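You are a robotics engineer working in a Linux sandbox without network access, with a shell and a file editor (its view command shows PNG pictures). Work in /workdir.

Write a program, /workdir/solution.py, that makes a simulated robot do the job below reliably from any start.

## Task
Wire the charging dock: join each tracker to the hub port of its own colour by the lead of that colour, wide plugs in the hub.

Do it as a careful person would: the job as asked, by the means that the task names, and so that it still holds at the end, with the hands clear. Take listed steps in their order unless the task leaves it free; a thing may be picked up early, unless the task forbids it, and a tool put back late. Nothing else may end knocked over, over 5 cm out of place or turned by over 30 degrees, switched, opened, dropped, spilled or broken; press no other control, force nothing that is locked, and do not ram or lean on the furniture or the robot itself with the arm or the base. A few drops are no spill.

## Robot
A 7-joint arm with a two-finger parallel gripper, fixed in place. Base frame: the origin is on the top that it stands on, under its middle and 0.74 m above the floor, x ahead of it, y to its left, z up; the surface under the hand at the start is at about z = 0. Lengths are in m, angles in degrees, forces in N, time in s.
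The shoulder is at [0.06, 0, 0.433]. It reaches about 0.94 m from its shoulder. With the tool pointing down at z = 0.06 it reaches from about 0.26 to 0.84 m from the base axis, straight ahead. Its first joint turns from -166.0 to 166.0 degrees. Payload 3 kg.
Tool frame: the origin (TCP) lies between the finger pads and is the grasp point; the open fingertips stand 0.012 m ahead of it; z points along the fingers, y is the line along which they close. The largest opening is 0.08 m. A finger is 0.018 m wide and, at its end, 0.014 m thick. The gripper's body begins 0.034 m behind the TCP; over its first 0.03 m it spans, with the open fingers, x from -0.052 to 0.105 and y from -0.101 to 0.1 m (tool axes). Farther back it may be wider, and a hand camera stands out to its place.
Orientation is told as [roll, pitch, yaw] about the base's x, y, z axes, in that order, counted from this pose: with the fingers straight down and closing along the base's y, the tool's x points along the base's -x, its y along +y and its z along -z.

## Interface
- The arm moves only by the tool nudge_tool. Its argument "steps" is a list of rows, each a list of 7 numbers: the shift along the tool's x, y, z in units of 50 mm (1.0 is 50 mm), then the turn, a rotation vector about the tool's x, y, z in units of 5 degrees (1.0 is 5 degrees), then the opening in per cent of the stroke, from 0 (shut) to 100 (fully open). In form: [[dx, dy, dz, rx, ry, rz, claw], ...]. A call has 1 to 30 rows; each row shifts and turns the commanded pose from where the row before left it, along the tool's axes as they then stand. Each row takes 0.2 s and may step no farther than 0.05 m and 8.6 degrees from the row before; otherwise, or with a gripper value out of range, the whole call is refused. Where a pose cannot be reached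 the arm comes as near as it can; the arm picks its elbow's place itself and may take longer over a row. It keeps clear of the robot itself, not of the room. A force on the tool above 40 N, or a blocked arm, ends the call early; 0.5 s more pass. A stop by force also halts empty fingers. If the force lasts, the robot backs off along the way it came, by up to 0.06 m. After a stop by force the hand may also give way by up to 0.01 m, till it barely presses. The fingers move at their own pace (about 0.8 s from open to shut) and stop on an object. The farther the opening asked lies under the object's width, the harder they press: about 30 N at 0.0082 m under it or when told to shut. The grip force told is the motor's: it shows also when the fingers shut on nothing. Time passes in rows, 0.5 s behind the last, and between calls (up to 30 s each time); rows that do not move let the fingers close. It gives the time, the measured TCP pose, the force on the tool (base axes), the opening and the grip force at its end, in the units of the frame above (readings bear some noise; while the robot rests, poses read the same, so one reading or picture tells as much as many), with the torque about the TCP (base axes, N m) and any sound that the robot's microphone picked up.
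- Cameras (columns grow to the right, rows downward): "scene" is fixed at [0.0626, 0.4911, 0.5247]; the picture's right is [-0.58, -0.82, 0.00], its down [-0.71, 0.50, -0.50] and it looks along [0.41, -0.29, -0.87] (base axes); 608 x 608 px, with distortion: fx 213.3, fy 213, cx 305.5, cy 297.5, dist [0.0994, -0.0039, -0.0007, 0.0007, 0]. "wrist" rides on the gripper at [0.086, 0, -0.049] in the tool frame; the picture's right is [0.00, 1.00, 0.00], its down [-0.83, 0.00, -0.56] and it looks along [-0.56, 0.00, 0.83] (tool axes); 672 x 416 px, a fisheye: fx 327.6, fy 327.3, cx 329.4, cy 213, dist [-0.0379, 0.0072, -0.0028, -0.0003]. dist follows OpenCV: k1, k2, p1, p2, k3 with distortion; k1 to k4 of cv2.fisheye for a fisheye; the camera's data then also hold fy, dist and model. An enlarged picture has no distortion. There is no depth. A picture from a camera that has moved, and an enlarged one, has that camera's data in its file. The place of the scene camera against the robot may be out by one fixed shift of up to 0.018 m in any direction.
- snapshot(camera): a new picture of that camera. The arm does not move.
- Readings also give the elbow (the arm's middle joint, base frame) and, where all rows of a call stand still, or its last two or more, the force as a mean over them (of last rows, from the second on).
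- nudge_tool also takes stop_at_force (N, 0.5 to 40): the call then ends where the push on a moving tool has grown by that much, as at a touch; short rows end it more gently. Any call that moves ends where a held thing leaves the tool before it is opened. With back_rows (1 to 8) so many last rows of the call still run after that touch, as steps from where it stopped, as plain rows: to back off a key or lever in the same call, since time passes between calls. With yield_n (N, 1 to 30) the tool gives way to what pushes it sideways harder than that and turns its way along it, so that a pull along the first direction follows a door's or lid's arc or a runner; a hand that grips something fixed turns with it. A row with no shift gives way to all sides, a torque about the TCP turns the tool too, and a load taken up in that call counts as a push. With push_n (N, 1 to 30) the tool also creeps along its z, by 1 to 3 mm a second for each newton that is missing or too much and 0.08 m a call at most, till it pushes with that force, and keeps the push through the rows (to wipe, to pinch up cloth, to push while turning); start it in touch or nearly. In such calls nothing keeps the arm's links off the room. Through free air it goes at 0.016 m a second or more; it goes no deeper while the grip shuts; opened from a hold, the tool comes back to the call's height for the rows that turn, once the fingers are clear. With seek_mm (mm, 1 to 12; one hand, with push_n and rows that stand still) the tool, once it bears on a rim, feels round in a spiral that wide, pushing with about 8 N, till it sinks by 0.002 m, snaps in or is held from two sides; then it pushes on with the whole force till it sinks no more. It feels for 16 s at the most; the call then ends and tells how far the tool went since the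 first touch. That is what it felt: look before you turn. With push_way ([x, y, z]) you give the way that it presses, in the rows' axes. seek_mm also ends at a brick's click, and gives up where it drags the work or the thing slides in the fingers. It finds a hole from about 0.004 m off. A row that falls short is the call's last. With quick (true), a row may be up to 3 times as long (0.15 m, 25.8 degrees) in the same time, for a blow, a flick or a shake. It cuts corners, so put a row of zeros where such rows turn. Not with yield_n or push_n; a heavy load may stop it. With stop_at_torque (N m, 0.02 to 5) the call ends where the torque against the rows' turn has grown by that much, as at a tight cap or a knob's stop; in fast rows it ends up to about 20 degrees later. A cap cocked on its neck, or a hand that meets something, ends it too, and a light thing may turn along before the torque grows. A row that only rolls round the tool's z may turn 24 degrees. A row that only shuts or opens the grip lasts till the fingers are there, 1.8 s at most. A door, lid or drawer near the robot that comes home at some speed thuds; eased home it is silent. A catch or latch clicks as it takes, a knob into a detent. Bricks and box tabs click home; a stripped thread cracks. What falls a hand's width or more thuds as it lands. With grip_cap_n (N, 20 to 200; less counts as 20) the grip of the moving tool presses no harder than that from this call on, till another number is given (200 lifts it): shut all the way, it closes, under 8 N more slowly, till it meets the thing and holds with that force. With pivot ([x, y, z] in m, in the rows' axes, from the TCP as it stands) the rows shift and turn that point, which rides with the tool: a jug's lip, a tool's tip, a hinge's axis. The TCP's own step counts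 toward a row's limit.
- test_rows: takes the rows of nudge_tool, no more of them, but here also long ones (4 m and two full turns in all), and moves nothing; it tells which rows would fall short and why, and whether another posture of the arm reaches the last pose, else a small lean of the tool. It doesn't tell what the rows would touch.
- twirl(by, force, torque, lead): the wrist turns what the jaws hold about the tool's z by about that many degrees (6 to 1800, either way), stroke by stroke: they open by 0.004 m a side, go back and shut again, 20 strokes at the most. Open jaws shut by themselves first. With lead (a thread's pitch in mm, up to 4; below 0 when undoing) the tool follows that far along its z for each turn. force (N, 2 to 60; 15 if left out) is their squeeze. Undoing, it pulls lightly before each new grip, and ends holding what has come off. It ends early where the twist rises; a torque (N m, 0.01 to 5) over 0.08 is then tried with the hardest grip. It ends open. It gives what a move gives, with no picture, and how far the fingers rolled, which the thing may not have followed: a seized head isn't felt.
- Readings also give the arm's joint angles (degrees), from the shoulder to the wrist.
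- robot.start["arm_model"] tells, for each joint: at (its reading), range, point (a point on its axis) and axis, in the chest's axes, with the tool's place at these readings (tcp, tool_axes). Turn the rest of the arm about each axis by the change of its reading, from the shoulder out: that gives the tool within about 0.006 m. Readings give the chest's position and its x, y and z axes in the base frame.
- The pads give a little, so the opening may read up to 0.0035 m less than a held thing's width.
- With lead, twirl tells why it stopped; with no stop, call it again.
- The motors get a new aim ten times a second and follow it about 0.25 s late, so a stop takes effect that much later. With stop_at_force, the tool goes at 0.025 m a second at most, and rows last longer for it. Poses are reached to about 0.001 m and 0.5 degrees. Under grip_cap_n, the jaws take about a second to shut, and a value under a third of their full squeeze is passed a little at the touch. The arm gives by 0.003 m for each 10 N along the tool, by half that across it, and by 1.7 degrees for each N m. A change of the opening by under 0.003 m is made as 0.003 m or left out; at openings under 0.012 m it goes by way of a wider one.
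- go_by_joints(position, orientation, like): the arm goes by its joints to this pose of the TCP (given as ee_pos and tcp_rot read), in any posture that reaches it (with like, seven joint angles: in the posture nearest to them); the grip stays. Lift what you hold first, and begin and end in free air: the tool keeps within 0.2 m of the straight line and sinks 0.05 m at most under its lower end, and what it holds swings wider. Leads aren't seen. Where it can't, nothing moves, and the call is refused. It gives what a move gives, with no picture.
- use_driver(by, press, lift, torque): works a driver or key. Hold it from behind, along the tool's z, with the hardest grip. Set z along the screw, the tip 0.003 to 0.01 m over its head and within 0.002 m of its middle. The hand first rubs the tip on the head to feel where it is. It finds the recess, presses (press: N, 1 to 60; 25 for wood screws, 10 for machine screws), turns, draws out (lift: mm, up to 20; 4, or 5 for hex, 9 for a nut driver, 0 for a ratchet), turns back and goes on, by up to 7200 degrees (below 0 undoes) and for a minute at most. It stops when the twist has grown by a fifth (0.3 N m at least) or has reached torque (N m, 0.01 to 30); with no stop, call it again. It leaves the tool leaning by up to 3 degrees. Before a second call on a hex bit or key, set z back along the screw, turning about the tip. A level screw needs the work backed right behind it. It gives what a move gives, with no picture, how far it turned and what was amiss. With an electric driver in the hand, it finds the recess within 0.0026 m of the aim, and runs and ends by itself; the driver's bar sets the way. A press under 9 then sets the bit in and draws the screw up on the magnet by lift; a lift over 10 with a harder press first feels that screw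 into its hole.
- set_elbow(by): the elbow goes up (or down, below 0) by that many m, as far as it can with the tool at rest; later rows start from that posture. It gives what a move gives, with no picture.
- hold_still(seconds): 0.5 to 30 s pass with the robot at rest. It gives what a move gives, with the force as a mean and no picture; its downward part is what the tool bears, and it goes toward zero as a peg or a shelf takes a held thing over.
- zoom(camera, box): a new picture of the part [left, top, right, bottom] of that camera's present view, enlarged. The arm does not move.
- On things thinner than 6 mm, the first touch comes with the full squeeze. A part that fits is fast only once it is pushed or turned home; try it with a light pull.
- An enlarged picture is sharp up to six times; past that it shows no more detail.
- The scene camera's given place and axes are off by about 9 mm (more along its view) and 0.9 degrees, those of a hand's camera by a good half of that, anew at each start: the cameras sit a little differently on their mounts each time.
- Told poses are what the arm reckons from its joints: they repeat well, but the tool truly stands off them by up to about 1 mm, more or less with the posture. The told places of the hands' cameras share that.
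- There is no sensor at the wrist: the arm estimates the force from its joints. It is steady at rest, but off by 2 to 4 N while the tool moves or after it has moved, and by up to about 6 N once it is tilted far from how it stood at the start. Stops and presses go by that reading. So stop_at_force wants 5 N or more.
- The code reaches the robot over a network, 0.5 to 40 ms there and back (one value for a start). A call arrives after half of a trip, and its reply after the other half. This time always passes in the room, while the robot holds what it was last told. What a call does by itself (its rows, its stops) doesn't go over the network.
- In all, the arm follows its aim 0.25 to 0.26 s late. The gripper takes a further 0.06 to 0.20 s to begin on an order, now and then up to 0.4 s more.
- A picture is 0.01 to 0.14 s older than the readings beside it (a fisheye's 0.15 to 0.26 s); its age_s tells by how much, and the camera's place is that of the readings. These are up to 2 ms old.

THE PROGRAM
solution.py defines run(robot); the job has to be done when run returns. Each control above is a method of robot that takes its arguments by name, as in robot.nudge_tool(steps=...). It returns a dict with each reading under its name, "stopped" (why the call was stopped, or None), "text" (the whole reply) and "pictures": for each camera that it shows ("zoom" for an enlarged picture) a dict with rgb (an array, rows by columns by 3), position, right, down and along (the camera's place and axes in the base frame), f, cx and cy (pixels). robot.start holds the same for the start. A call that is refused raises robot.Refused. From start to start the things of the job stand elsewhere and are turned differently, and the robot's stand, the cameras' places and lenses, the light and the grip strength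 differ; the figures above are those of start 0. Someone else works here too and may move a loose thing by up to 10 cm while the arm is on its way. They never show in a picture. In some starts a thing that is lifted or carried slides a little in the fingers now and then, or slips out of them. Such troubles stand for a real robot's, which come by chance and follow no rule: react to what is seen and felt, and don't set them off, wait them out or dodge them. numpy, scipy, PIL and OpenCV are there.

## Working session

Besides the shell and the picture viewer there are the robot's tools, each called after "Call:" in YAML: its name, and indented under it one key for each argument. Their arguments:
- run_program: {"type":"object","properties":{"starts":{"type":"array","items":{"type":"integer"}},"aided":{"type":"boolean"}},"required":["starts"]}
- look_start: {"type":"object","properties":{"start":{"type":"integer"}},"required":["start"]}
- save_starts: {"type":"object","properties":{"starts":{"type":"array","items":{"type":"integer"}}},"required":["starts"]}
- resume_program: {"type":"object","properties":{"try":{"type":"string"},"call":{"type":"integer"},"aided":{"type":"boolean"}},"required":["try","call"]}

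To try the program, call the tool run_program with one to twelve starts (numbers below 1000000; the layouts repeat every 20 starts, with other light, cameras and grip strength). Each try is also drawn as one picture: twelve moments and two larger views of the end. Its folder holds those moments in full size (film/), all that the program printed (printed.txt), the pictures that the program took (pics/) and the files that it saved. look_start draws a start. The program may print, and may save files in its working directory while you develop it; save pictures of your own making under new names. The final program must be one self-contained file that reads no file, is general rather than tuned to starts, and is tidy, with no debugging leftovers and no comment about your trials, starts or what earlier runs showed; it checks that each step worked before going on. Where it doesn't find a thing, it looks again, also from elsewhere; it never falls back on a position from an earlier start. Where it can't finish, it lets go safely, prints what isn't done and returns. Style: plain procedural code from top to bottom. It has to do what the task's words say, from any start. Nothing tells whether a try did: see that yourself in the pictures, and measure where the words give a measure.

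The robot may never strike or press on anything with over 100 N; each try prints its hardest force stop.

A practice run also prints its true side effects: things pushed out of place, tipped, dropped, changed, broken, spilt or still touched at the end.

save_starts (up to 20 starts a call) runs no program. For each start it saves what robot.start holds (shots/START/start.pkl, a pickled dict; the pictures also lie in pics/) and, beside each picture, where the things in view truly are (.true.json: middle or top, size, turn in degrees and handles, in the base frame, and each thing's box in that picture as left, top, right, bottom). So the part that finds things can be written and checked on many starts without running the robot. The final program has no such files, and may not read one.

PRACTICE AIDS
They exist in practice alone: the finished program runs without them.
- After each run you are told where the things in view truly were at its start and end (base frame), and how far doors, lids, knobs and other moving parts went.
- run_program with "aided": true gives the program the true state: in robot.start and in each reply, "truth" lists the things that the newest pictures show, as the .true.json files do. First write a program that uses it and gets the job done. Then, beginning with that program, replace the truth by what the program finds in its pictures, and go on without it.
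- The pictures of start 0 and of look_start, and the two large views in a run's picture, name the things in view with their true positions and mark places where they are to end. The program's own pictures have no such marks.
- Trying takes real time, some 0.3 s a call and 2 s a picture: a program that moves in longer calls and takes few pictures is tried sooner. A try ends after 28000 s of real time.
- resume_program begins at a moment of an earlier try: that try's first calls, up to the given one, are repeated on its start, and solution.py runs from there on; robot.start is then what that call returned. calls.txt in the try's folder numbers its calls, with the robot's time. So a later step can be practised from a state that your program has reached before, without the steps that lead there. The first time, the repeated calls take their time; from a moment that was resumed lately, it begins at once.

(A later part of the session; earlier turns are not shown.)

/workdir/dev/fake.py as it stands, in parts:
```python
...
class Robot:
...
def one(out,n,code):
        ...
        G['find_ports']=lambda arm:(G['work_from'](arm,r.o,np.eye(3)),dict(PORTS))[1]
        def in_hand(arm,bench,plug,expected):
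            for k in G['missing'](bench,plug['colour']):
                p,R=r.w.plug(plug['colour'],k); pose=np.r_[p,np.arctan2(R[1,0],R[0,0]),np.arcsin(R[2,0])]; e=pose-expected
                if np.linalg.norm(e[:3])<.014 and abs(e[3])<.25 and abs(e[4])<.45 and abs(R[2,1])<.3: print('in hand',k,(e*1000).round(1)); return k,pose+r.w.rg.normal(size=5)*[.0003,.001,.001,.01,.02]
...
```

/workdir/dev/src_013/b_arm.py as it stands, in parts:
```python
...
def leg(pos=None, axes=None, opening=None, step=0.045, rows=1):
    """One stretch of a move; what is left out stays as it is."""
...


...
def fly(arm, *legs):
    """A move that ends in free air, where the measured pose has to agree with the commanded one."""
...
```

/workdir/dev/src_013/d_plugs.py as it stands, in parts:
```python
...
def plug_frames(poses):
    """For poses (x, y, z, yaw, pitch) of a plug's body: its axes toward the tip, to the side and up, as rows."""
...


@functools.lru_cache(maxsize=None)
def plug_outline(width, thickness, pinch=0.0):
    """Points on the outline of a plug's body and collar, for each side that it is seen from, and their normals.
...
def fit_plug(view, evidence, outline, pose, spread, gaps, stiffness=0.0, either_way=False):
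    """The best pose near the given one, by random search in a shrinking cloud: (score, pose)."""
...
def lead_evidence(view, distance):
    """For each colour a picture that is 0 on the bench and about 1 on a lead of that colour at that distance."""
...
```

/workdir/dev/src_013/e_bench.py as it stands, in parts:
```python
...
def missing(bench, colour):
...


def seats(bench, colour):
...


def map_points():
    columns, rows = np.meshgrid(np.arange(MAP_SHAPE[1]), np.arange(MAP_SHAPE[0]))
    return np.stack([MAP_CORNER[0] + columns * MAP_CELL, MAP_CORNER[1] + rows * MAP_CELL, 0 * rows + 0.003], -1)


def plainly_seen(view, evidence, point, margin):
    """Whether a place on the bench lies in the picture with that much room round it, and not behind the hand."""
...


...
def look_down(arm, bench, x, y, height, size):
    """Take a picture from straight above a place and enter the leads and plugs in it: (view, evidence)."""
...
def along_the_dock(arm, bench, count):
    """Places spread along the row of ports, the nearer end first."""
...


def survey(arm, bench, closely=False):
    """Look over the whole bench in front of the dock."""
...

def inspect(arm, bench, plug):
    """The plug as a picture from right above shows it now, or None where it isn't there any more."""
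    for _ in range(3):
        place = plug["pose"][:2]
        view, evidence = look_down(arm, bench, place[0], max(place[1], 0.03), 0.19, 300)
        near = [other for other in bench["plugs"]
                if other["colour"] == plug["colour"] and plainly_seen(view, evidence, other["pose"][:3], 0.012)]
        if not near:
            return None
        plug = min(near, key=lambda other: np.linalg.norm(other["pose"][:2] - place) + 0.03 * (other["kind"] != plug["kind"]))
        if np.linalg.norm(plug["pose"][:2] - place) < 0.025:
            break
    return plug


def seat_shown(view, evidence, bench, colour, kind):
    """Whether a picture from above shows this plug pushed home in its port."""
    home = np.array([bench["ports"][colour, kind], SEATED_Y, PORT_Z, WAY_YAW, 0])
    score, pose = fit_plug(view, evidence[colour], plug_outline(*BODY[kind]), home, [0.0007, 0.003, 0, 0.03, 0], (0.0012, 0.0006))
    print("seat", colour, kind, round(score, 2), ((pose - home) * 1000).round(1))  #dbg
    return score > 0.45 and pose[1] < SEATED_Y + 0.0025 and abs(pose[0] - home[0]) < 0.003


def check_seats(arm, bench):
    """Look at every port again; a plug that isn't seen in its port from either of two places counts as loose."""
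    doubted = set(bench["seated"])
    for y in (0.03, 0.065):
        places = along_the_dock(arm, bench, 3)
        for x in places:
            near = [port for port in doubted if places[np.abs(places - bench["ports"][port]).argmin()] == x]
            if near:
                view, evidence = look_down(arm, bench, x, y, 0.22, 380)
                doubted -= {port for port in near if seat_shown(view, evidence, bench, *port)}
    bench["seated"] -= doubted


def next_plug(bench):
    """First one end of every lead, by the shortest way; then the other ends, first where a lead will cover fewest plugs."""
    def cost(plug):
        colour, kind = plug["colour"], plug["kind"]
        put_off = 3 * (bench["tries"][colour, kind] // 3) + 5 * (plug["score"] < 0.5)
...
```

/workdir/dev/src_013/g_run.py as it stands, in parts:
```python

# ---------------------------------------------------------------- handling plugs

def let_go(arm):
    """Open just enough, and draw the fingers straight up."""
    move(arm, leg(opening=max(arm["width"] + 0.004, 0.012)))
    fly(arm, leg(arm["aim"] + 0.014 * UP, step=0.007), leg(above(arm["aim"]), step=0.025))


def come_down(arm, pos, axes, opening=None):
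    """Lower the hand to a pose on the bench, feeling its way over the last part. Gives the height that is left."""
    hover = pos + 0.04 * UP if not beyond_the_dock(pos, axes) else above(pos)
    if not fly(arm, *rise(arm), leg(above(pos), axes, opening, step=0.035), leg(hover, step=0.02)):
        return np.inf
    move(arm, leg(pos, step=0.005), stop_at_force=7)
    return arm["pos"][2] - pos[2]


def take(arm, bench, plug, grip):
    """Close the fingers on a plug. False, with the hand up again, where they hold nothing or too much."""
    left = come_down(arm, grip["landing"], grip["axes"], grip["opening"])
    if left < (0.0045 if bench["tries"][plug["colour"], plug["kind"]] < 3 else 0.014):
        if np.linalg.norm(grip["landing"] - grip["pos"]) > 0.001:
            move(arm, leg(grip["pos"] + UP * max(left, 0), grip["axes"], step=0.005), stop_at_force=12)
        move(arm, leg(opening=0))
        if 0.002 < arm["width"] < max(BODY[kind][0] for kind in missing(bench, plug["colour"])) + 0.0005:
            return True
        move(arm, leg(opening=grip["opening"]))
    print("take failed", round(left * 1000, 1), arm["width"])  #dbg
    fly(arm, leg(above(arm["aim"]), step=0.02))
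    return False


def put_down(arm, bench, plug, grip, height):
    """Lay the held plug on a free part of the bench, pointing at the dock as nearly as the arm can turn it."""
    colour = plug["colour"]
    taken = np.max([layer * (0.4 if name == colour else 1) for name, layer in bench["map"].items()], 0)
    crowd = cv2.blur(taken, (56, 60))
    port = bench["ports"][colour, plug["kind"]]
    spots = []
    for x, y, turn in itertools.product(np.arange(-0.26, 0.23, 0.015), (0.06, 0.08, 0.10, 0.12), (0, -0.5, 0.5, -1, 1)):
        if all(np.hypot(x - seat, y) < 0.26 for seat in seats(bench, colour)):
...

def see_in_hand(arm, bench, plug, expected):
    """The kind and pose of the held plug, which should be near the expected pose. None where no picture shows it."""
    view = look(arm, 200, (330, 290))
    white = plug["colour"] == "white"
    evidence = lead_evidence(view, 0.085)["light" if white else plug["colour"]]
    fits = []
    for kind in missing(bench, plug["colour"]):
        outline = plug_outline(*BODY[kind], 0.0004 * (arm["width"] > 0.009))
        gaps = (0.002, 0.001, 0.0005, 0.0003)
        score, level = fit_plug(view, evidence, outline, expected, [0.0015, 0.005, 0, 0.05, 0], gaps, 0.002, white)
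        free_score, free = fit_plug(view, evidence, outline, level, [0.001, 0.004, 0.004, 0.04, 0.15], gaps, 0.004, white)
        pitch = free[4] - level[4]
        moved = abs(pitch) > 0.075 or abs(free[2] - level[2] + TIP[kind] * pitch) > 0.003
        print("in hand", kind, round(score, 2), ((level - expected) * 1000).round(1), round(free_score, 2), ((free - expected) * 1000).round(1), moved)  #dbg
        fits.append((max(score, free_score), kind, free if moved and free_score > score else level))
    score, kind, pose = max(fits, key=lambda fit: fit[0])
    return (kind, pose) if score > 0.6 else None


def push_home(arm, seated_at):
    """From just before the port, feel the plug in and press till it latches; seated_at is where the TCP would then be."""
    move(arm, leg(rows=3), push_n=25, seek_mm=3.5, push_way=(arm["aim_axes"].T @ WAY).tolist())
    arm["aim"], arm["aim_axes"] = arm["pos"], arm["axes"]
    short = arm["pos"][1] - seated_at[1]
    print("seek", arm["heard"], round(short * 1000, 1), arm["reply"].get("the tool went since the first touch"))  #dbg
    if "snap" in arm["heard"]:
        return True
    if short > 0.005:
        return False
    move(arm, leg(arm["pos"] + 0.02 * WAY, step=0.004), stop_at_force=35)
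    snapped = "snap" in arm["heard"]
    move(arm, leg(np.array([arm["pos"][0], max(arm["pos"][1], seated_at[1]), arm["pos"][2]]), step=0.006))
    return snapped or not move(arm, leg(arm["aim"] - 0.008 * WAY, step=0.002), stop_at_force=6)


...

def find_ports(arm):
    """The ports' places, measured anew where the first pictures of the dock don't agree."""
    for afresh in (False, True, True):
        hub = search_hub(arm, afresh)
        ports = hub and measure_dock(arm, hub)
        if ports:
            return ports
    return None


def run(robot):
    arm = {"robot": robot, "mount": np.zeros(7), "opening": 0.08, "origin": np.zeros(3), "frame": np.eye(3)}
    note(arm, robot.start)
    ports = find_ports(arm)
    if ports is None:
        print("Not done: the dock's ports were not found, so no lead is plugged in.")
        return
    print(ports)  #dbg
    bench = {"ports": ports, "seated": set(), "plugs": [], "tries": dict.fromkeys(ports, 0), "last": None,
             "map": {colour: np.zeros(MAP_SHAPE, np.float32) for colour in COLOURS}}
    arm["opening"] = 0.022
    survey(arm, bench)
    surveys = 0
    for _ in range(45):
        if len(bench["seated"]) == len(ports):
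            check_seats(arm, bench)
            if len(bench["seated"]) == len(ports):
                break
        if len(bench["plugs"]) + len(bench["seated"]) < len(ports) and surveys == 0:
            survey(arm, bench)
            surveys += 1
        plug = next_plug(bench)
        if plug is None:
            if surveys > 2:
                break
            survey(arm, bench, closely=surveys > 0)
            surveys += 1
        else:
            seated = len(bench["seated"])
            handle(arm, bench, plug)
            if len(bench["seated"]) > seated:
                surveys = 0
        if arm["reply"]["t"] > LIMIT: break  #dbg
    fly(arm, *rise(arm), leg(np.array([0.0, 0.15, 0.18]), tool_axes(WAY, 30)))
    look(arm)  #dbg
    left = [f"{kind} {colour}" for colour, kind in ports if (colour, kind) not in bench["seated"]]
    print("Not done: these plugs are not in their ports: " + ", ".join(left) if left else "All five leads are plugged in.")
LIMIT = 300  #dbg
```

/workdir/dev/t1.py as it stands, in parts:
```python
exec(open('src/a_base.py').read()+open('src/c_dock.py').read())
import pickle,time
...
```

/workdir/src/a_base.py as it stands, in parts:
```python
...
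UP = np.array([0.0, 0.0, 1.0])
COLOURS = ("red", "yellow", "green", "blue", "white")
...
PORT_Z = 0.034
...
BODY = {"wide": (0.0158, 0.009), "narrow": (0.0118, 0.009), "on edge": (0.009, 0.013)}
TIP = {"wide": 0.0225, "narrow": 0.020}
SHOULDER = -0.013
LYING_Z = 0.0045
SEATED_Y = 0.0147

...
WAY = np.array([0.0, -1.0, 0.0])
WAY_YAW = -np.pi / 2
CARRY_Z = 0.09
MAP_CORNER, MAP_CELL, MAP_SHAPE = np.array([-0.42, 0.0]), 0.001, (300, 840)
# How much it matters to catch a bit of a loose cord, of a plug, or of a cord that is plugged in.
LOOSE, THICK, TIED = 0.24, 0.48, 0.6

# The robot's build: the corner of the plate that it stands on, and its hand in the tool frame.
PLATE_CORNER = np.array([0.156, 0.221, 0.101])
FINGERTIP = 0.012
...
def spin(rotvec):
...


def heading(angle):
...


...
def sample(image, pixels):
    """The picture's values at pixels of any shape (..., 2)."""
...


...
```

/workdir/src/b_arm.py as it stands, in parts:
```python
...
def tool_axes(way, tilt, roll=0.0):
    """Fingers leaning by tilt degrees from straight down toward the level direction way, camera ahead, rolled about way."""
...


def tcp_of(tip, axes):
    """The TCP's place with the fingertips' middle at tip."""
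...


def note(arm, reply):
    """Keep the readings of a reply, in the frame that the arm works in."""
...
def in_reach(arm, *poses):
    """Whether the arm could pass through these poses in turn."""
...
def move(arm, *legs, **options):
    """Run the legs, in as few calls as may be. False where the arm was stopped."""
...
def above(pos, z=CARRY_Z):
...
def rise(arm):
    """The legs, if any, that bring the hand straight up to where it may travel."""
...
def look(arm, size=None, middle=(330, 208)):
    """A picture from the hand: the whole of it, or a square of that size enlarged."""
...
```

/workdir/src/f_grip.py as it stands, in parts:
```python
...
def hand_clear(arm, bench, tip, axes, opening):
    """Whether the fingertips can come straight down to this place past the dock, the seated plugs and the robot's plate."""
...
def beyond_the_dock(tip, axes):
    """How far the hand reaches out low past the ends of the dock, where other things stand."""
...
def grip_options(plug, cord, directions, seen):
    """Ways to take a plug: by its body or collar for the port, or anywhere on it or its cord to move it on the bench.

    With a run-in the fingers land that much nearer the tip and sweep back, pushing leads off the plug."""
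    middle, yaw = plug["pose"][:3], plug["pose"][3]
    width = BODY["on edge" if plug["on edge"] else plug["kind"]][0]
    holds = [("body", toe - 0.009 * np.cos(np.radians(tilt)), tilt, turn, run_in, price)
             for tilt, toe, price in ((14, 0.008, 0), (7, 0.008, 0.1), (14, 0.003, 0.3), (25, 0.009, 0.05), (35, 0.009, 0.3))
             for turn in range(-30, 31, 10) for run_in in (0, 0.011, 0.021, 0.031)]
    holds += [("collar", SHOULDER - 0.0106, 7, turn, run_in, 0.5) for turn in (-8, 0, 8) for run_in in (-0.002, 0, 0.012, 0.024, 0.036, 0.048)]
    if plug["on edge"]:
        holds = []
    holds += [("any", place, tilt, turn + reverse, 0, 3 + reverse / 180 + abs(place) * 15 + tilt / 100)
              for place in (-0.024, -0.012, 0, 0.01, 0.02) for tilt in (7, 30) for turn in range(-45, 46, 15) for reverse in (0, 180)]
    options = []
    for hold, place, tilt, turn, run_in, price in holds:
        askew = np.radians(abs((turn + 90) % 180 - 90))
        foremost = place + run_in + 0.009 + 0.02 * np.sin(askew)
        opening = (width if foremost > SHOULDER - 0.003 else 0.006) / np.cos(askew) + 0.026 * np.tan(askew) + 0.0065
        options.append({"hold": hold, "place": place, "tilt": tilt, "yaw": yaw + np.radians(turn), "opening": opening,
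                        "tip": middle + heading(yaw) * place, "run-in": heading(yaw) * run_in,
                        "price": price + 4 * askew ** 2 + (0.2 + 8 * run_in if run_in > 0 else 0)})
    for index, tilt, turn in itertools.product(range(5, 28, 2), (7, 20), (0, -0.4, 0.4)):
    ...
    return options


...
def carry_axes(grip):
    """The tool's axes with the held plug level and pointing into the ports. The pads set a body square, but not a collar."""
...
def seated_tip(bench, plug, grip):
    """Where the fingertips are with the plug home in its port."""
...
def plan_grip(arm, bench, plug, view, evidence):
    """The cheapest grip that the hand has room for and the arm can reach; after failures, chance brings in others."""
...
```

```bash
cd /workdir; python3 - <<'E'
s=open('src/e_bench.py').read()
i=s.index('def inspect(')
s=s[:i]+'''def inspect(arm, bench, plug):
    """Look at a plug from right above: (plug, view, evidence), or None where it isn't there any more."""
    for _ in range(3):
        place = plug["pose"][:3]
        x, y, _ = place - 0.012 * heading(plug["pose"][3])
        view, evidence = look_down(arm, bench, x, max(y, 0.04), 0.19, 320)
        near = [other for other in bench["plugs"]
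                if other["colour"] == plug["colour"] and plainly_seen(view, evidence, other["pose"][:3], 0.012)]
        if not near:
            return None
        plug = min(near, key=lambda other: np.linalg.norm(other["pose"][:3] - place) + 0.03 * (other["kind"] != plug["kind"]))
        if np.linalg.norm(plug["pose"][:3] - place) < 0.025:
            break
    return plug, view, evidence


def judge_seat(view, evidence, bench, port, leeway=0.0018):
    """Enter whether a picture from above shows this plug in its port, and whether it stands proud. Gives its pose there."""
    home = np.array([bench["ports"][port], SEATED_Y, PORT_Z, WAY_YAW, 0])
    score, pose = fit_plug(view, evidence[port[0]], plug_outline(*BODY[port[1]]), home, [0.0007, 0.003, 0, 0.04, 0], (0.0012, 0.0006))
    print("seat", *port, round(score, 2), ((pose - home) * 1000).round(1))  #dbg
    bench["seated"].discard(port)
    bench["proud"].discard(port)
    if score > 0.45 and abs(pose[0] - home[0]) < 0.003 and pose[1] < TIP[port[1]] + 0.001:
        bench["seated"].add(port)
        if pose[1] > SEATED_Y + leeway:
            bench["proud"].add(port)
    return pose


def look_at_seat(arm, bench, port, leeway=0.0018):
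    return judge_seat(*look_down(arm, bench, bench["ports"][port], 0.06, 0.21, 380), bench, port, leeway)


def check_seats(arm, bench):
    """Look at every plug that should be seated, and once more from right above at those that don't seem to be."""
    ports, places = sorted(bench["seated"]), along_the_dock(arm, bench, 3)
    for x in places:
        near = [port for port in ports if places[np.abs(places - bench["ports"][port]).argmin()] == x]
        if near:
            view, evidence = look_down(arm, bench, x, 0.035, 0.22, 380)
            for port in near:
                judge_seat(view, evidence, bench, port)
    for port in ports:
        if port not in bench["seated"] - bench["proud"]:
            look_at_seat(arm, bench, port)
    arm["popped"] = False


# ---------------------------------------------------------------- choosing the next plug

def covering(bench, colour, plug):
    """How much the lead of that colour, once plugged in, would be in the way of taking this plug."""
    a, b = bench["ports"][colour, "wide"], bench["ports"][colour, "narrow"]
    share = np.linspace(0, 1, 60)
    bow = np.c_[a + (b - a) * np.interp(share, (0, 0.14, 0.4, 0.6, 0.86, 1), (0, 0.02, 0.35, 0.65, 0.98, 1)),
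                np.interp(share, (0, 0.4, 0.5, 0.6, 1), (0, 0.14, 0.155, 0.14, 0))]
    x, y = plug["pose"][:2]
    beneath = np.exp(-(min(abs(x - a), abs(x - b)) / 0.035) ** 2) * np.interp(y, (0.05, 0.09), (1.5, 0))
    return np.exp(-(np.linalg.norm(bow - (x, y), axis=1).min() / 0.02) ** 2) + beneath


def end_price(bench, plug):
    """The trouble of taking this plug now: what lies round it, and where that would leave the other end of its lead."""
    colour, kind = plug["colour"], plug["kind"]
    near = np.linalg.norm(map_points()[::2, ::2] - plug["pose"][:3], axis=-1) < 0.018
    price = sum(layer[::2, ::2][near].sum() for name, layer in bench["map"].items() if name != colour) / 40
    price += 4 * (bench["tries"][colour, kind] // 4) + 5 * (plug["score"] < 0.5)
    for mate in bench["plugs"]:
        if mate["colour"] == colour and mate is not plug:
            port = bench["ports"][colour, kind]
            side = np.sign(mate["pose"][0] - plug["pose"][0])
            gap, span = side * (mate["pose"][0] - port), side * (bench["ports"][colour, mate["kind"]] - port)
            price += 2 * np.exp(-(gap / 0.045) ** 2) + (gap < 0) * (1.5 * (span > 0) - 3 * gap)
    return price - 3 * len(seats(bench, colour))


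def next_plug(bench):
    """Lead by lead, in the order in which the finished ones cover least of the others."""
    left = [plug for plug in bench["plugs"] if bench["tries"][plug["colour"], plug["kind"]] < MOST_TRIES]
    colours = sorted({plug["colour"] for plug in left})
    covers = {(a, b): sum(covering(bench, a, plug) for plug in left if plug["colour"] == b) for a in colours for b in colours}
    outlook = {colour: min(sum(covers[pair] for pair in itertools.combinations(order, 2))
                           for order in itertools.permutations(colours) if order[0] == colour) for colour in colours}
    return min(left, key=lambda plug: outlook[plug["colour"]] + end_price(bench, plug), default=None)
'''
s=s.replace("def map_points():","@functools.lru_cache(maxsize=None)\ndef map_points():")
open('src/e_bench.py','w').write(s)
s=open('src/a_base.py').read()
s=s.replace("LOOSE, THICK, TIED = 0.24, 0.48, 0.6\n","LOOSE, THICK, TIED = 0.24, 0.48, 0.6\nMOST_TRIES = 16\n").replace("SHOULDER = -0.013\n","SHOULDER = -0.013\nCOLLAR_HOLD = SHOULDER - 0.0106\n")
open('src/a_base.py','w').write(s)
s=open('src/f_grip.py').read()
s=s.replace('"collar", SHOULDER - 0.0106,','"collar", COLLAR_HOLD,')
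open('src/f_grip.py','w').write(s)

s=open('src/g_run.py').read()
see=s[s.index('def see_in_hand'):s.index('def push_home')]
fp=s[s.index('def find_ports'):s.index('def run(')]
new='''

# ---------------------------------------------------------------- handling plugs

def let_go(arm):
    """Open just enough, and draw the fingers straight up."""
    move(arm, leg(opening=max(arm["width"] + 0.004, 0.012)))
    fly(arm, leg(arm["aim"] + 0.014 * UP, step=0.007), leg(above(arm["aim"]), step=0.025))


def come_down(arm, path, axes, opening=None):
    """Lower the fingertips along a path, feeling the way over the last part. Gives the height by which they fell short."""
    places = [tcp_of(tip, axes) for tip in path]
    hover = above(places[0], CARRY_Z if beyond_the_dock(path[0], axes) else max(0.057, places[0][2] + 0.02))
    if not fly(arm, *rise(arm), leg(above(places[0]), axes, opening, step=0.035), leg(hover, step=0.02)):
        return np.inf
    move(arm, *[leg(place, step=0.005) for place in places], stop_at_force=7)
    miss = arm["pos"] - places[-1]
    return miss[2] if np.linalg.norm(miss[:2]) < 0.003 else np.inf


def holds_as_meant(arm, bench, plug, hold):
    """Whether the fingers' width is that of the part that they were to close on, with nothing caught beside it."""
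    widths = [BODY[kind][0] for kind in missing(bench, plug["colour"])]
    spans = {"body": [(width - 0.0018, width + 0.0004) for width in widths], "collar": [(0.0035, 0.0062)],
             "any": [(0.0004, max(widths) + 0.0004)], "cord": [(0.0004, 0.003)]}
    return any(least < arm["width"] < most for least, most in spans[hold])


def take(arm, bench, plug, grip):
    """Close the fingers on a plug and draw it clear. False, with the hand up again, where they hold nothing or too much."""
    left = come_down(arm, grip["path"], grip["axes"], grip["opening"])
    if left < (0.0045 if bench["tries"][plug["colour"], plug["kind"]] < 4 else 0.014):
        if grip["run-in"].any():
            move(arm, leg(tcp_of(grip["tip"], grip["axes"]) + UP * max(left, 0), grip["axes"], step=0.005), stop_at_force=12)
        move(arm, leg(opening=0))
        grip["tip"] = arm["pos"] + FINGERTIP * arm["axes"][:, 2]
        if holds_as_meant(arm, bench, plug, grip["hold"]):
            if not grip["way out"].any() or fly(arm, leg(arm["aim"] + grip["way out"] + 0.002 * UP, step=0.008)):
                return True
        print("take failed", round(left * 1000, 1), arm["width"])  #dbg
        move(arm, leg(opening=grip["opening"]))
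    else: print("take failed", round(left * 1000, 1))  #dbg
    fly(arm, leg(arm["aim"] + 0.014 * UP, step=0.007), leg(above(arm["aim"]), step=0.02))
    return False


def free_spots(arm, bench, plug):
    """Poses (x, y, yaw) for laying a plug down, the best first: clear of other leads, and where its own cord lets it lie."""
    colour = plug["colour"]
    crowd = cv2.blur(np.max([layer * (0.4 if name == colour else 1) for name, layer in bench["map"].items()], 0), (46, 56))
    ends = seats(bench, colour) + [other["pose"][0] for other in bench["plugs"] if other["colour"] == colour]
    end = ends[0] if ends else arm["pos"][0]
    chance = np.random.default_rng(bench["tries"][colour, plug["kind"]])
    spots = []
    for x, y in itertools.product(np.arange(-0.26, 0.24, 0.015), (0.06, 0.08, 0.10, 0.12)):
        if abs(x - end) < 0.22:
            price = 30 * sample(crowd, (np.array([[x, y + 0.005]]) - MAP_CORNER) / MAP_CELL)[0] + 0.6 * chance.random() \\
                + 6 * np.hypot(x - arm["pos"][0], y - arm["pos"][1]) + 3 * abs(x - bench["ports"][colour, plug["kind"]]) \\
                + sum(covering(bench, name, {"pose": (x, y)}) for name in COLOURS if len(seats(bench, name)) == 2) \\
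                + 3 * np.exp(-((x - end) / 0.04) ** 2)
            splay = np.arctan2(x - end - (0.06 if plug["kind"] == "wide" else -0.06), 0.13)
            spots += [(price + abs(turn - splay) + 0.5 * abs(turn), x, y, WAY_YAW + turn) for turn in np.arange(-3, 4) * 0.3]
    return [spot[1:] for spot in sorted(spots)]


def put_down(arm, bench, plug, grip):
    """Lay the held plug on a free part of the bench."""
    height = grip["tip"][2] - plug["pose"][2] + LYING_Z
    askew = plug["pose"][3] - grip["yaw"]
    if grip["hold"] == "cord":
        reach = spin(-grip["yaw"] * UP) @ (plug["pose"][:3] - grip["tip"])
    else:
        askew = np.pi * round(askew / np.pi)
        reach = -grip["place"] * heading(askew)
    tip, axes = above(grip["tip"], height), grip["axes"]
    refused = set()
    for x, y, yaw in free_spots(arm, bench, plug):
        to = above(np.array([x, y, 0]) - spin((yaw - askew) * UP) @ reach, height)
        to_axes = tool_axes(heading(yaw - askew), grip["tilt"], grip["roll"] * (grip["hold"] != "body"))
        if yaw in refused or not hand_clear(arm, bench, to, to_axes, 0.022):
            continue
        if in_reach(arm, (above(arm["aim"]), arm["aim_axes"]), (above(to), to_axes), (tcp_of(to, to_axes), to_axes)):
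            tip, axes = to, to_axes
            plug = dict(plug, pose=np.array([x, y, LYING_Z, yaw, 0]))
            break
        refused.add(yaw)
    print("put down", (plug["pose"][:2] * 1000).round(), round((np.degrees(plug["pose"][3]) + 270) % 360 - 180))  #dbg
    come_down(arm, [tip], axes)
    let_go(arm)
    bench["plugs"].append(plug)


def see_in_hand(arm, bench, plug, expected, disturbed):
    """The kind and pose of the held plug, which should be near the expected pose. None where no picture shows it.

    It is taken to lie level, unless it has been disturbed or the picture plainly tells otherwise."""
    view = look(arm, 200, (330, 290))
    white = plug["colour"] == "white"
    evidence = lead_evidence(view, 0.085)["light" if white else plug["colour"]]
    fits = []
    for kind in missing(bench, plug["colour"]):
        if arm["width"] < 0.009 or abs(arm["width"] - BODY[kind][0]) < 0.002:
            outline = plug_outline(*BODY[kind], 0.0004 * (arm["width"] > 0.009))
            gaps = (0.002, 0.001, 0.0005, 0.0003)
            score, level = fit_plug(view, evidence, outline, expected, [0.0015, 0.005, 0, 0.05, 0], gaps, 0.002, white)
            free_score, free = fit_plug(view, evidence, outline, level, [0.001, 0.004, 0.004, 0.04, 0.15], gaps, 0.004, white)
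            print("in hand", kind, round(score, 2), ((level - expected) * 1000).round(1), round(free_score, 2), ((free - expected) * 1000).round(1))  #dbg
            fits.append((free_score, kind, free) if free_score > score + (0 if disturbed else 0.15) else (score, kind, level))
    score, kind, pose = max(fits, key=lambda fit: fit[0], default=(0, None, None))
    return (kind, pose) if score > 0.6 else None


def press(arm):
    """Push the held plug straight on until it bears hard, and ease off again. Tells whether it snapped home."""
    start = arm["pos"]
    move(arm, leg(start + 0.02 * WAY, step=0.004), stop_at_force=35)
    snapped = "snap" in arm["heard"]
    arm["aim"], arm["aim_axes"] = arm["pos"], arm["axes"]
    return snapped


def push_home(arm, seated_at):
    """From just before the port, feel the plug in and press. Seated_at is where the TCP would then be.

    Tells whether the plug went in, and whether it was heard to snap."""
    move(arm, leg(rows=3), push_n=25, seek_mm=3.5, push_way=(arm["aim_axes"].T @ WAY).tolist())
    arm["aim"], arm["aim_axes"] = arm["pos"], arm["axes"]
    short = arm["pos"][1] - seated_at[1]
    print("seek", arm["heard"], round(short * 1000, 1), arm["reply"].get("the tool went since the first touch"))  #dbg
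    if "snap" in arm["heard"]:
        return True, True
    return (True, press(arm)) if abs(short) < 0.005 else (False, False)


def plug_in(arm, bench, plug, grip):
    """Carry the held plug to its port, push it home, let go and look. False, still holding it, where it didn't go in."""
    axes = carry_axes(grip)
    home = tcp_of(seated_tip(bench, plug, grip), axes)
    if not fly(arm, leg(above(arm["aim"]), step=0.02), leg(above(home - 0.04 * WAY), axes, step=0.03), leg()):
        return False
    offset = np.array([bench["ports"][plug["colour"], plug["kind"]], SEATED_Y, PORT_Z]) - home
    for attempt in range(2):
        seen = holds_as_meant(arm, bench, plug, grip["hold"]) and see_in_hand(arm, bench, plug, np.r_[arm["pos"] + offset, WAY_YAW, 0], attempt)
        if not seen:
            return False
        kind, pose = seen
        port = plug["colour"], kind
        # The turn that levels the plug and points it into the port, and where that leaves its middle from the TCP.
        turn = plug_frames(np.r_[0, 0, 0, WAY_YAW, 0]).T @ plug_frames(pose)
        offset, axes = turn @ (pose[:3] - arm["pos"]), turn @ arm["axes"]
        home = np.array([bench["ports"][port], SEATED_Y, PORT_Z]) - offset
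        if not hand_clear(arm, bench, home + FINGERTIP * axes[:, 2], axes, arm["width"]):
            return False
        before = home - WAY * (TIP[kind] - SEATED_Y + 0.0025)
        if fly(arm, leg(before - 0.006 * WAY + 0.02 * UP, axes, step=0.02), leg(before - 0.004 * WAY, step=0.008), leg(before)):
            went_in, snapped = push_home(arm, home)
            if went_in:
                let_go(arm)
                bench["seated"].add(port)
                look_at_seat(arm, bench, port, 0.003 if snapped else 0.0018)
                return True
        fly(arm, leg(before - 0.004 * WAY, axes, step=0.006), leg(above(home - 0.04 * WAY), step=0.02), leg())
    return False


def deliver(arm, bench, plug, grip):
    """Bring the held plug into its port if it is held for that, else to a better place on the bench."""
    bench["plugs"] = [other for other in bench["plugs"] if other is not plug]
    if grip["hold"] in ("body", "collar") and plug_in(arm, bench, plug, grip):
        return
    if arm["width"] > 0.0004:
        put_down(arm, bench, plug, grip)
    else:
        let_go(arm)


def handle(arm, bench, plug):
    """One try at a loose plug."""
    seen = inspect(arm, bench, plug)
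    if seen:
        plug, view, evidence = seen
        bench["tries"][plug["colour"], plug["kind"]] += 1
        print("=====", plug["colour"], plug["kind"], round(plug["score"], 2), (plug["pose"][:2] * 1000).round(1), round((np.degrees(plug["pose"][3]) + 270) % 360 - 180), plug["on edge"], round(plug["wideness"], 2))  #dbg
        grip = plan_grip(arm, bench, plug, view, evidence)
        if grip and take(arm, bench, plug, grip):
            deliver(arm, bench, plug, grip)


def reseat(arm, bench, port):
    """One try at a plug that stands proud of its port: press it in, or on every other try draw it out and plug it in anew."""
    bench["tries"][port] += 1
    pose = look_at_seat(arm, bench, port)
    if port not in bench["proud"]:
        return
    print("=====", *port, "proud")  #dbg
    bench["seated"].remove(port)
    bench["reseated"][port] += 1
    anew = bench["reseated"][port] % 2 == 0
    plug = {"colour": port[0], "kind": port[1], "pose": pose, "score": 1.0}
    tip = above(pose[:3] + COLLAR_HOLD * WAY, PORT_Z - 0.0025)
    grip = {"hold": "collar", "place": COLLAR_HOLD, "tilt": 7, "roll": 0, "yaw": WAY_YAW, "axes": tool_axes(WAY, 7),
            "opening": 0.0125, "tip": tip, "path": [tip], "run-in": np.zeros(3), "way out": -0.02 * anew * WAY}
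    if take(arm, bench, plug, grip):
        if anew:
            bench["proud"].remove(port)
            deliver(arm, bench, plug, grip)
            return
        press(arm)
        let_go(arm)
    bench["seated"].add(port)
    look_at_seat(arm, bench, port)


'''+fp+'''def run(robot):
    arm = {"robot": robot, "mount": np.zeros(7), "opening": 0.08, "origin": np.zeros(3), "frame": np.eye(3), "popped": False}
    note(arm, robot.start)
    ports = find_ports(arm)
    if ports is None:
        print("Not done: the dock's ports were not found, so no lead is plugged in.")
        return
    print(ports)  #dbg
    bench = {"ports": ports, "seated": set(), "proud": set(), "plugs": [], "tries": dict.fromkeys(ports, 0),
             "reseated": dict.fromkeys(ports, 0), "map": {colour: np.zeros(MAP_SHAPE, np.float32) for colour in COLOURS}}
    arm["opening"] = 0.022
    survey(arm, bench)
    surveys, checked = 0, False
    for _ in range(90):
        proud = [port for port in sorted(bench["proud"]) if bench["reseated"][port] < 4]
        plug = next_plug(bench)
        lost = len(ports) - len(bench["seated"]) - len(bench["plugs"])
        if arm["popped"] or not (plug or proud or checked):
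            check_seats(arm, bench)
            checked = True
        elif lost and surveys < (1 if plug else 3):
            survey(arm, bench, closely=surveys > 0)
            surveys += 1
        elif proud or plug:
            seated = len(bench["seated"])
            reseat(arm, bench, proud[0]) if proud else handle(arm, bench, plug)
            checked = False
            if len(bench["seated"]) > seated or not bench["plugs"]:
                surveys = 0
        else:
            break
        if arm["reply"]["t"] > LIMIT: break  #dbg
    fly(arm, *rise(arm), leg(np.array([0.0, 0.15, 0.18]), tool_axes(WAY, 30)))
    look(arm)  #dbg
    left = [f"{kind} {colour}" for colour, kind in ports if (colour, kind) not in bench["seated"] - bench["proud"]]
    print("Not done: these plugs are not in their ports: " + ", ".join(left) if left else "All five leads are plugged in.")
LIMIT = 420  #dbg
'''
open('src/g_run.py','w').write(new)
s=open('dev/fake.py').read()
s=s.replace("def in_hand(arm,bench,plug,expected):","def in_hand(arm,bench,plug,expected,*_):")
open('dev/fake.py','w').write(s)
E
cat > dev/fv.sh <<'E'
#!/bin/bash
# compact stand-in trace
grep -v '^  #' $1/$2.txt | grep -v '^in hand\|^seek snap\|^{\|^survey\|^seat' | awk '/^=====/{printf "\n%s ", substr($0,7); next}{printf "| %s ", $0}' | sed 's/  */ /g; s/ False//; s/step \[-\?0. -\?0.\] //; s/out \[-\?0. -\?0.\] //; s/ refused 0//; s/run-in 0 //; s/roll 0 //; s/turn 0 //' | cut -c1-${3:-230}; echo
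E
chmod +x dev/fv.sh; LIMIT=420 timeout 570 python3 dev/fake.py /tmp/f1 1 12; dev/fv.sh /tmp/f1 1; dev/fv.sh /tmp/f1 12
```

```text
12 FAIL yw yn  ops 25 pops 1 t 425 hard 20 cpu 268
1 FAIL rw yw bw wn  ops 27 pops 1 t 436 hard 14 cpu 317

0 green narrow 1.0 [-72.6 83.1] 16 -0.42 | grip body at 0 tilt 14 open 18 price 0.00 | put down [-125. 120.] -17 
1 green narrow 1.0 [-130. 119.3] -18 -0.52 | grip body at 0 tilt 25 open 18 run-in 21 price 2.25 
2 green wide 1.0 [-38.6 89.9] 64 0.44 | grip body at 0 tilt 14 roll -4 open 22 price 0.12 
3 red narrow 1.0 [166.1 52.4] -9 -0.51 | grip body at 0 tilt 14 open 18 price 0.00 
4 red wide 1.0 [232.7 39.9] 22 0.43 | grip collar at -23 tilt 7 open 22 price 0.50 
5 red wide 1.0 [-0.3 58.8] -60 0.44 | grip collar at -23 tilt 7 turn -8 roll 8 open 26 price 0.82 | take failed 0.0 0.0106 
6 red wide 1.0 [ 1.2 63.1] -64 0.44 | grip collar at -23 tilt 7 turn -8 roll 8 open 26 run-in 23 price 1.45 | take failed -0.0 0.0107 
7 red wide 1.0 [ 5.4 66.1] -66 0.44 | grip collar at -23 tilt 7 turn -8 roll 8 open 26 run-in 12 price 1.92 | take failed -0.0 0.0156 
8 yellow narrow 0.91 [48.2 63.8] 4 -0.44 | grip body at 0 tilt 25 open 18 run-in 21 price 0.86 
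9 yellow wide 0.87 [121.1 65.8] -70 0.19 | grip collar at -23 tilt 7 roll 8 open 12 run-in -1 step [11. -5.] out [38. 14.] price 2.04 | take failed 0.0 0.0034 
10 yellow wide 0.94 [118.9 64.3] -68 0.3 | grip collar at -23 tilt 7 roll 8 open 12 run-in -2 step [11. -5.] out [37. 15.] price 1.72 | take failed 0.0 0 
11 yellow wide 0.87 [129. 65.5] -69 0.28 | grip collar at -23 tilt 7 roll 8 open 12 run-in -2 out [28. 11.] price 0.92 | take failed 0.0 0 
12 yellow wide 0.87 [125.6 55.5] -62 0.44 | grip collar at -23 tilt 7 turn -8 roll 8 open 26 run-in -2 out [28. 15.] price 1.31 | take failed 0.0 0 
13 blue wide 1.0 [-114. 60.8] 4 0.31 | grip body at 0 tilt 14 open 22 price 0.00 
14 blue wide 0.91 [-25.4 31. ] 46 0.34 
15 blue wide 0.88 [-25.5 31. ] 46 0.32 
16 blue wide 0.91 [-25.4 30.9] 46 0.35 | grip cord at -52 tilt 20 roll -3 open 12 step [24. 1.] out [-43. 41.] price 4.80 | [pop] ('green', 'wide') | take failed inf 
17 green wide 1.0 [-60.1 23.3] 30 0.44 | grip cord at -40 tilt 20 open 12 out [-30. 52.] price 8.84 | put down [-155. 80.] 17 
18 green wide 1.0 [-123.2 79.1] 42 0.44 | grip body at 0 tilt 25 roll -4 open 22 run-in 31 price 1.33 
19 yellow wide 0.87 [123.1 52. ] -60 0.25 | grip collar at -23 tilt 7 roll 8 open 12 run-in -2 out [29. 17.] price 1.56 
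20 yellow wide 1.0 [146.8 58. ] -63 0.44 | grip body at 0 tilt 14 roll 11 open 22 out [7. 4.] price 0.42 
21 red wide 1.0 [61.3 21.6] -32 0.41 | grip collar at -23 tilt 7 roll 8 open 12 run-in -2 price 1.56 | take failed -0.0 0.0098 
22 yellow wide 0.96 [60. 67.8] -71 0.46 | grip body at 0 tilt 7 turn -10 roll 8 open 27 run-in 11 price 1.24 | put down [ -5. 100.] -52 
23 yellow wide 0.94 [ 36.5 111.3] -91 0.35 | grip body at 1 tilt 35 open 22 price 0.39 | take failed 8.1 0 
24 red wide 0.99 [72.1 37.1] -39 0.44 | grip collar at -23 tilt 7 turn 8 roll 4 open 26 price 0.82 
25 blue narrow 1.0 [-186.2 37.1] 48 -0.42 | grip body at 0 tilt 14 roll -11 open 18 run-in 10 price 1.61 
26 white wide 0.96 [-216.4 21.8] 13 0.35 | grip body at 0 tilt 14 roll -4 open 22 price 0.12 | Not done: these plugs are not in their ports: wide red, wide yellow, wide blue, narrow white 


0 green narrow 1.0 [-20.8 29.3] -4 -0.42 | grip body at 0 tilt 14 open 18 price 0.00 
1 green wide 1.0 [-47.5 45. ] 49 0.36 | grip body at 0 tilt 14 roll -8 open 22 price 0.24 
2 red narrow 1.0 [178. 67.2] 18 -0.55 | grip body at 0 tilt 14 open 18 price 0.00 
3 red wide 1.0 [234.4 80.1] 41 0.44 | grip collar at -23 tilt 7 open 22 price 0.50 | put down [-35. 100.] -52 
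4 red wide 1.0 [-32.6 103.2] -84 0.44 | grip collar at -23 tilt 7 turn -8 open 26 price 0.58 | take failed 0.0 0.0154 
5 red wide 1.0 [-24.1 102.2] -83 0.3 | grip collar at -23 tilt 7 roll 4 open 12 run-in -1 price 0.80 
6 yellow narrow 0.94 [66.9 77.4] 1 -0.4 | grip body at 0 tilt 25 open 18 run-in 21 price 0.93 
7 yellow wide 1.0 [156.4 29.3] -4 0.31 | grip collar at -23 tilt 7 open 12 run-in -2 step [-9. -8.] price 1.08 
8 yellow wide 0.99 [146.1 15.9] -5 0.34 | grip cord at -40 tilt 20 turn 5 open 12 price 4.16 | put down [-20. 120.] -52 
9 blue wide 1.0 [-122.6 21.3] -2 0.32 | grip body at 0 tilt 14 open 22 price 0.00 
10 blue narrow 1.0 [-155.7 25.6] -45 -0.49 | grip body at 0 tilt 14 turn 10 roll 8 open 23 price 0.54 
11 yellow wide 1.0 [155.8 19.2] 1 0.31 | grip collar at -23 tilt 7 open 12 run-in -2 price 0.68 
12 yellow wide 0.99 [156.6 16.2] 3 0.45 | grip collar at -23 tilt 7 turn 8 roll -4 open 26 price 1.62 | take failed 14.2 
13 white wide 0.97 [-211.6 147.8] 19 0.36 | grip collar at -23 tilt 7 open 12 run-in -2 out [-5. 15.] price 0.50 
14 white narrow 0.81 [-217.1 126.4] -73 -0.09 | grip body at 0 tilt 25 open 18 run-in 31 price 1.28 | put down [-155. 80.] -34 
15 white narrow 0.92 [-148.3 87.2] -44 -0.21 | grip body at 0 tilt 14 open 18 price 0.26 
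16 yellow wide 1.0 [165.6 20. ] 8 0.31 | grip collar at -23 tilt 7 open 12 run-in -2 step [-12. -2.] out [-3. 24.] price 1.90 
17 yellow wide 0.94 [176.1 36.4] 12 0.19 | grip collar at -23 tilt 7 open 12 run-in -2 step [-13. -20.] out [-11. 52.] price 1.94 | take failed 10.6 0 
18 yellow wide 0.52 [183.2 41. ] 18 0.03 | grip collar at -23 tilt 7 open 12 run-in -2 step [-34. -11.] out [-16. 51.] price 1.69 | take failed 2.2 0 
19 yellow wide 0.65 [196. 37.9] 23 0.42 | grip collar at -23 tilt 7 turn -8 open 26 step [33. 14.] out [-20. 48.] price 3.05 | take failed inf 
20 yellow wide 0.65 [196.8 37.4] 29 0.23 | grip collar at -23 tilt 7 roll -4 open 22 step [32. 17.] out [-25. 46.] price 2.21 | take failed inf 
21 yellow wide 0.73 [199.4 38.3] 37 -0.3 | grip collar at -23 tilt 7 roll -8 open 22 step [36. -5.] out [-32. 42.] price 1.82 | take failed inf 
22 yellow wide 0.66 [198.2 38.6] 35 0.29 | grip collar at -23 tilt 7 turn -8 roll -8 open 26 run-in 12 step [29. 21.] out [-30. 43.] price 2.35 | take failed inf 
23 yellow wide 0.78 [200. 38.5] 34 0.05 | grip collar at -23 tilt 7 roll -8 open 12 run-in -2 step [20. 14.] out [-29. 43.] price 2.15 | [pop] ('yellow', 'narrow') | take failed 10.5 0 
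24 yellow narrow 1.0 [189.4 22.2] 61 -0.37 | grip collar at -23 tilt 7 roll -11 open 12 run-in -2 out [-18. 25.] price 1.23 | take failed 0.0 0 | Not done: these plugs are not in their ports: wide yellow, narrow yellow 
```

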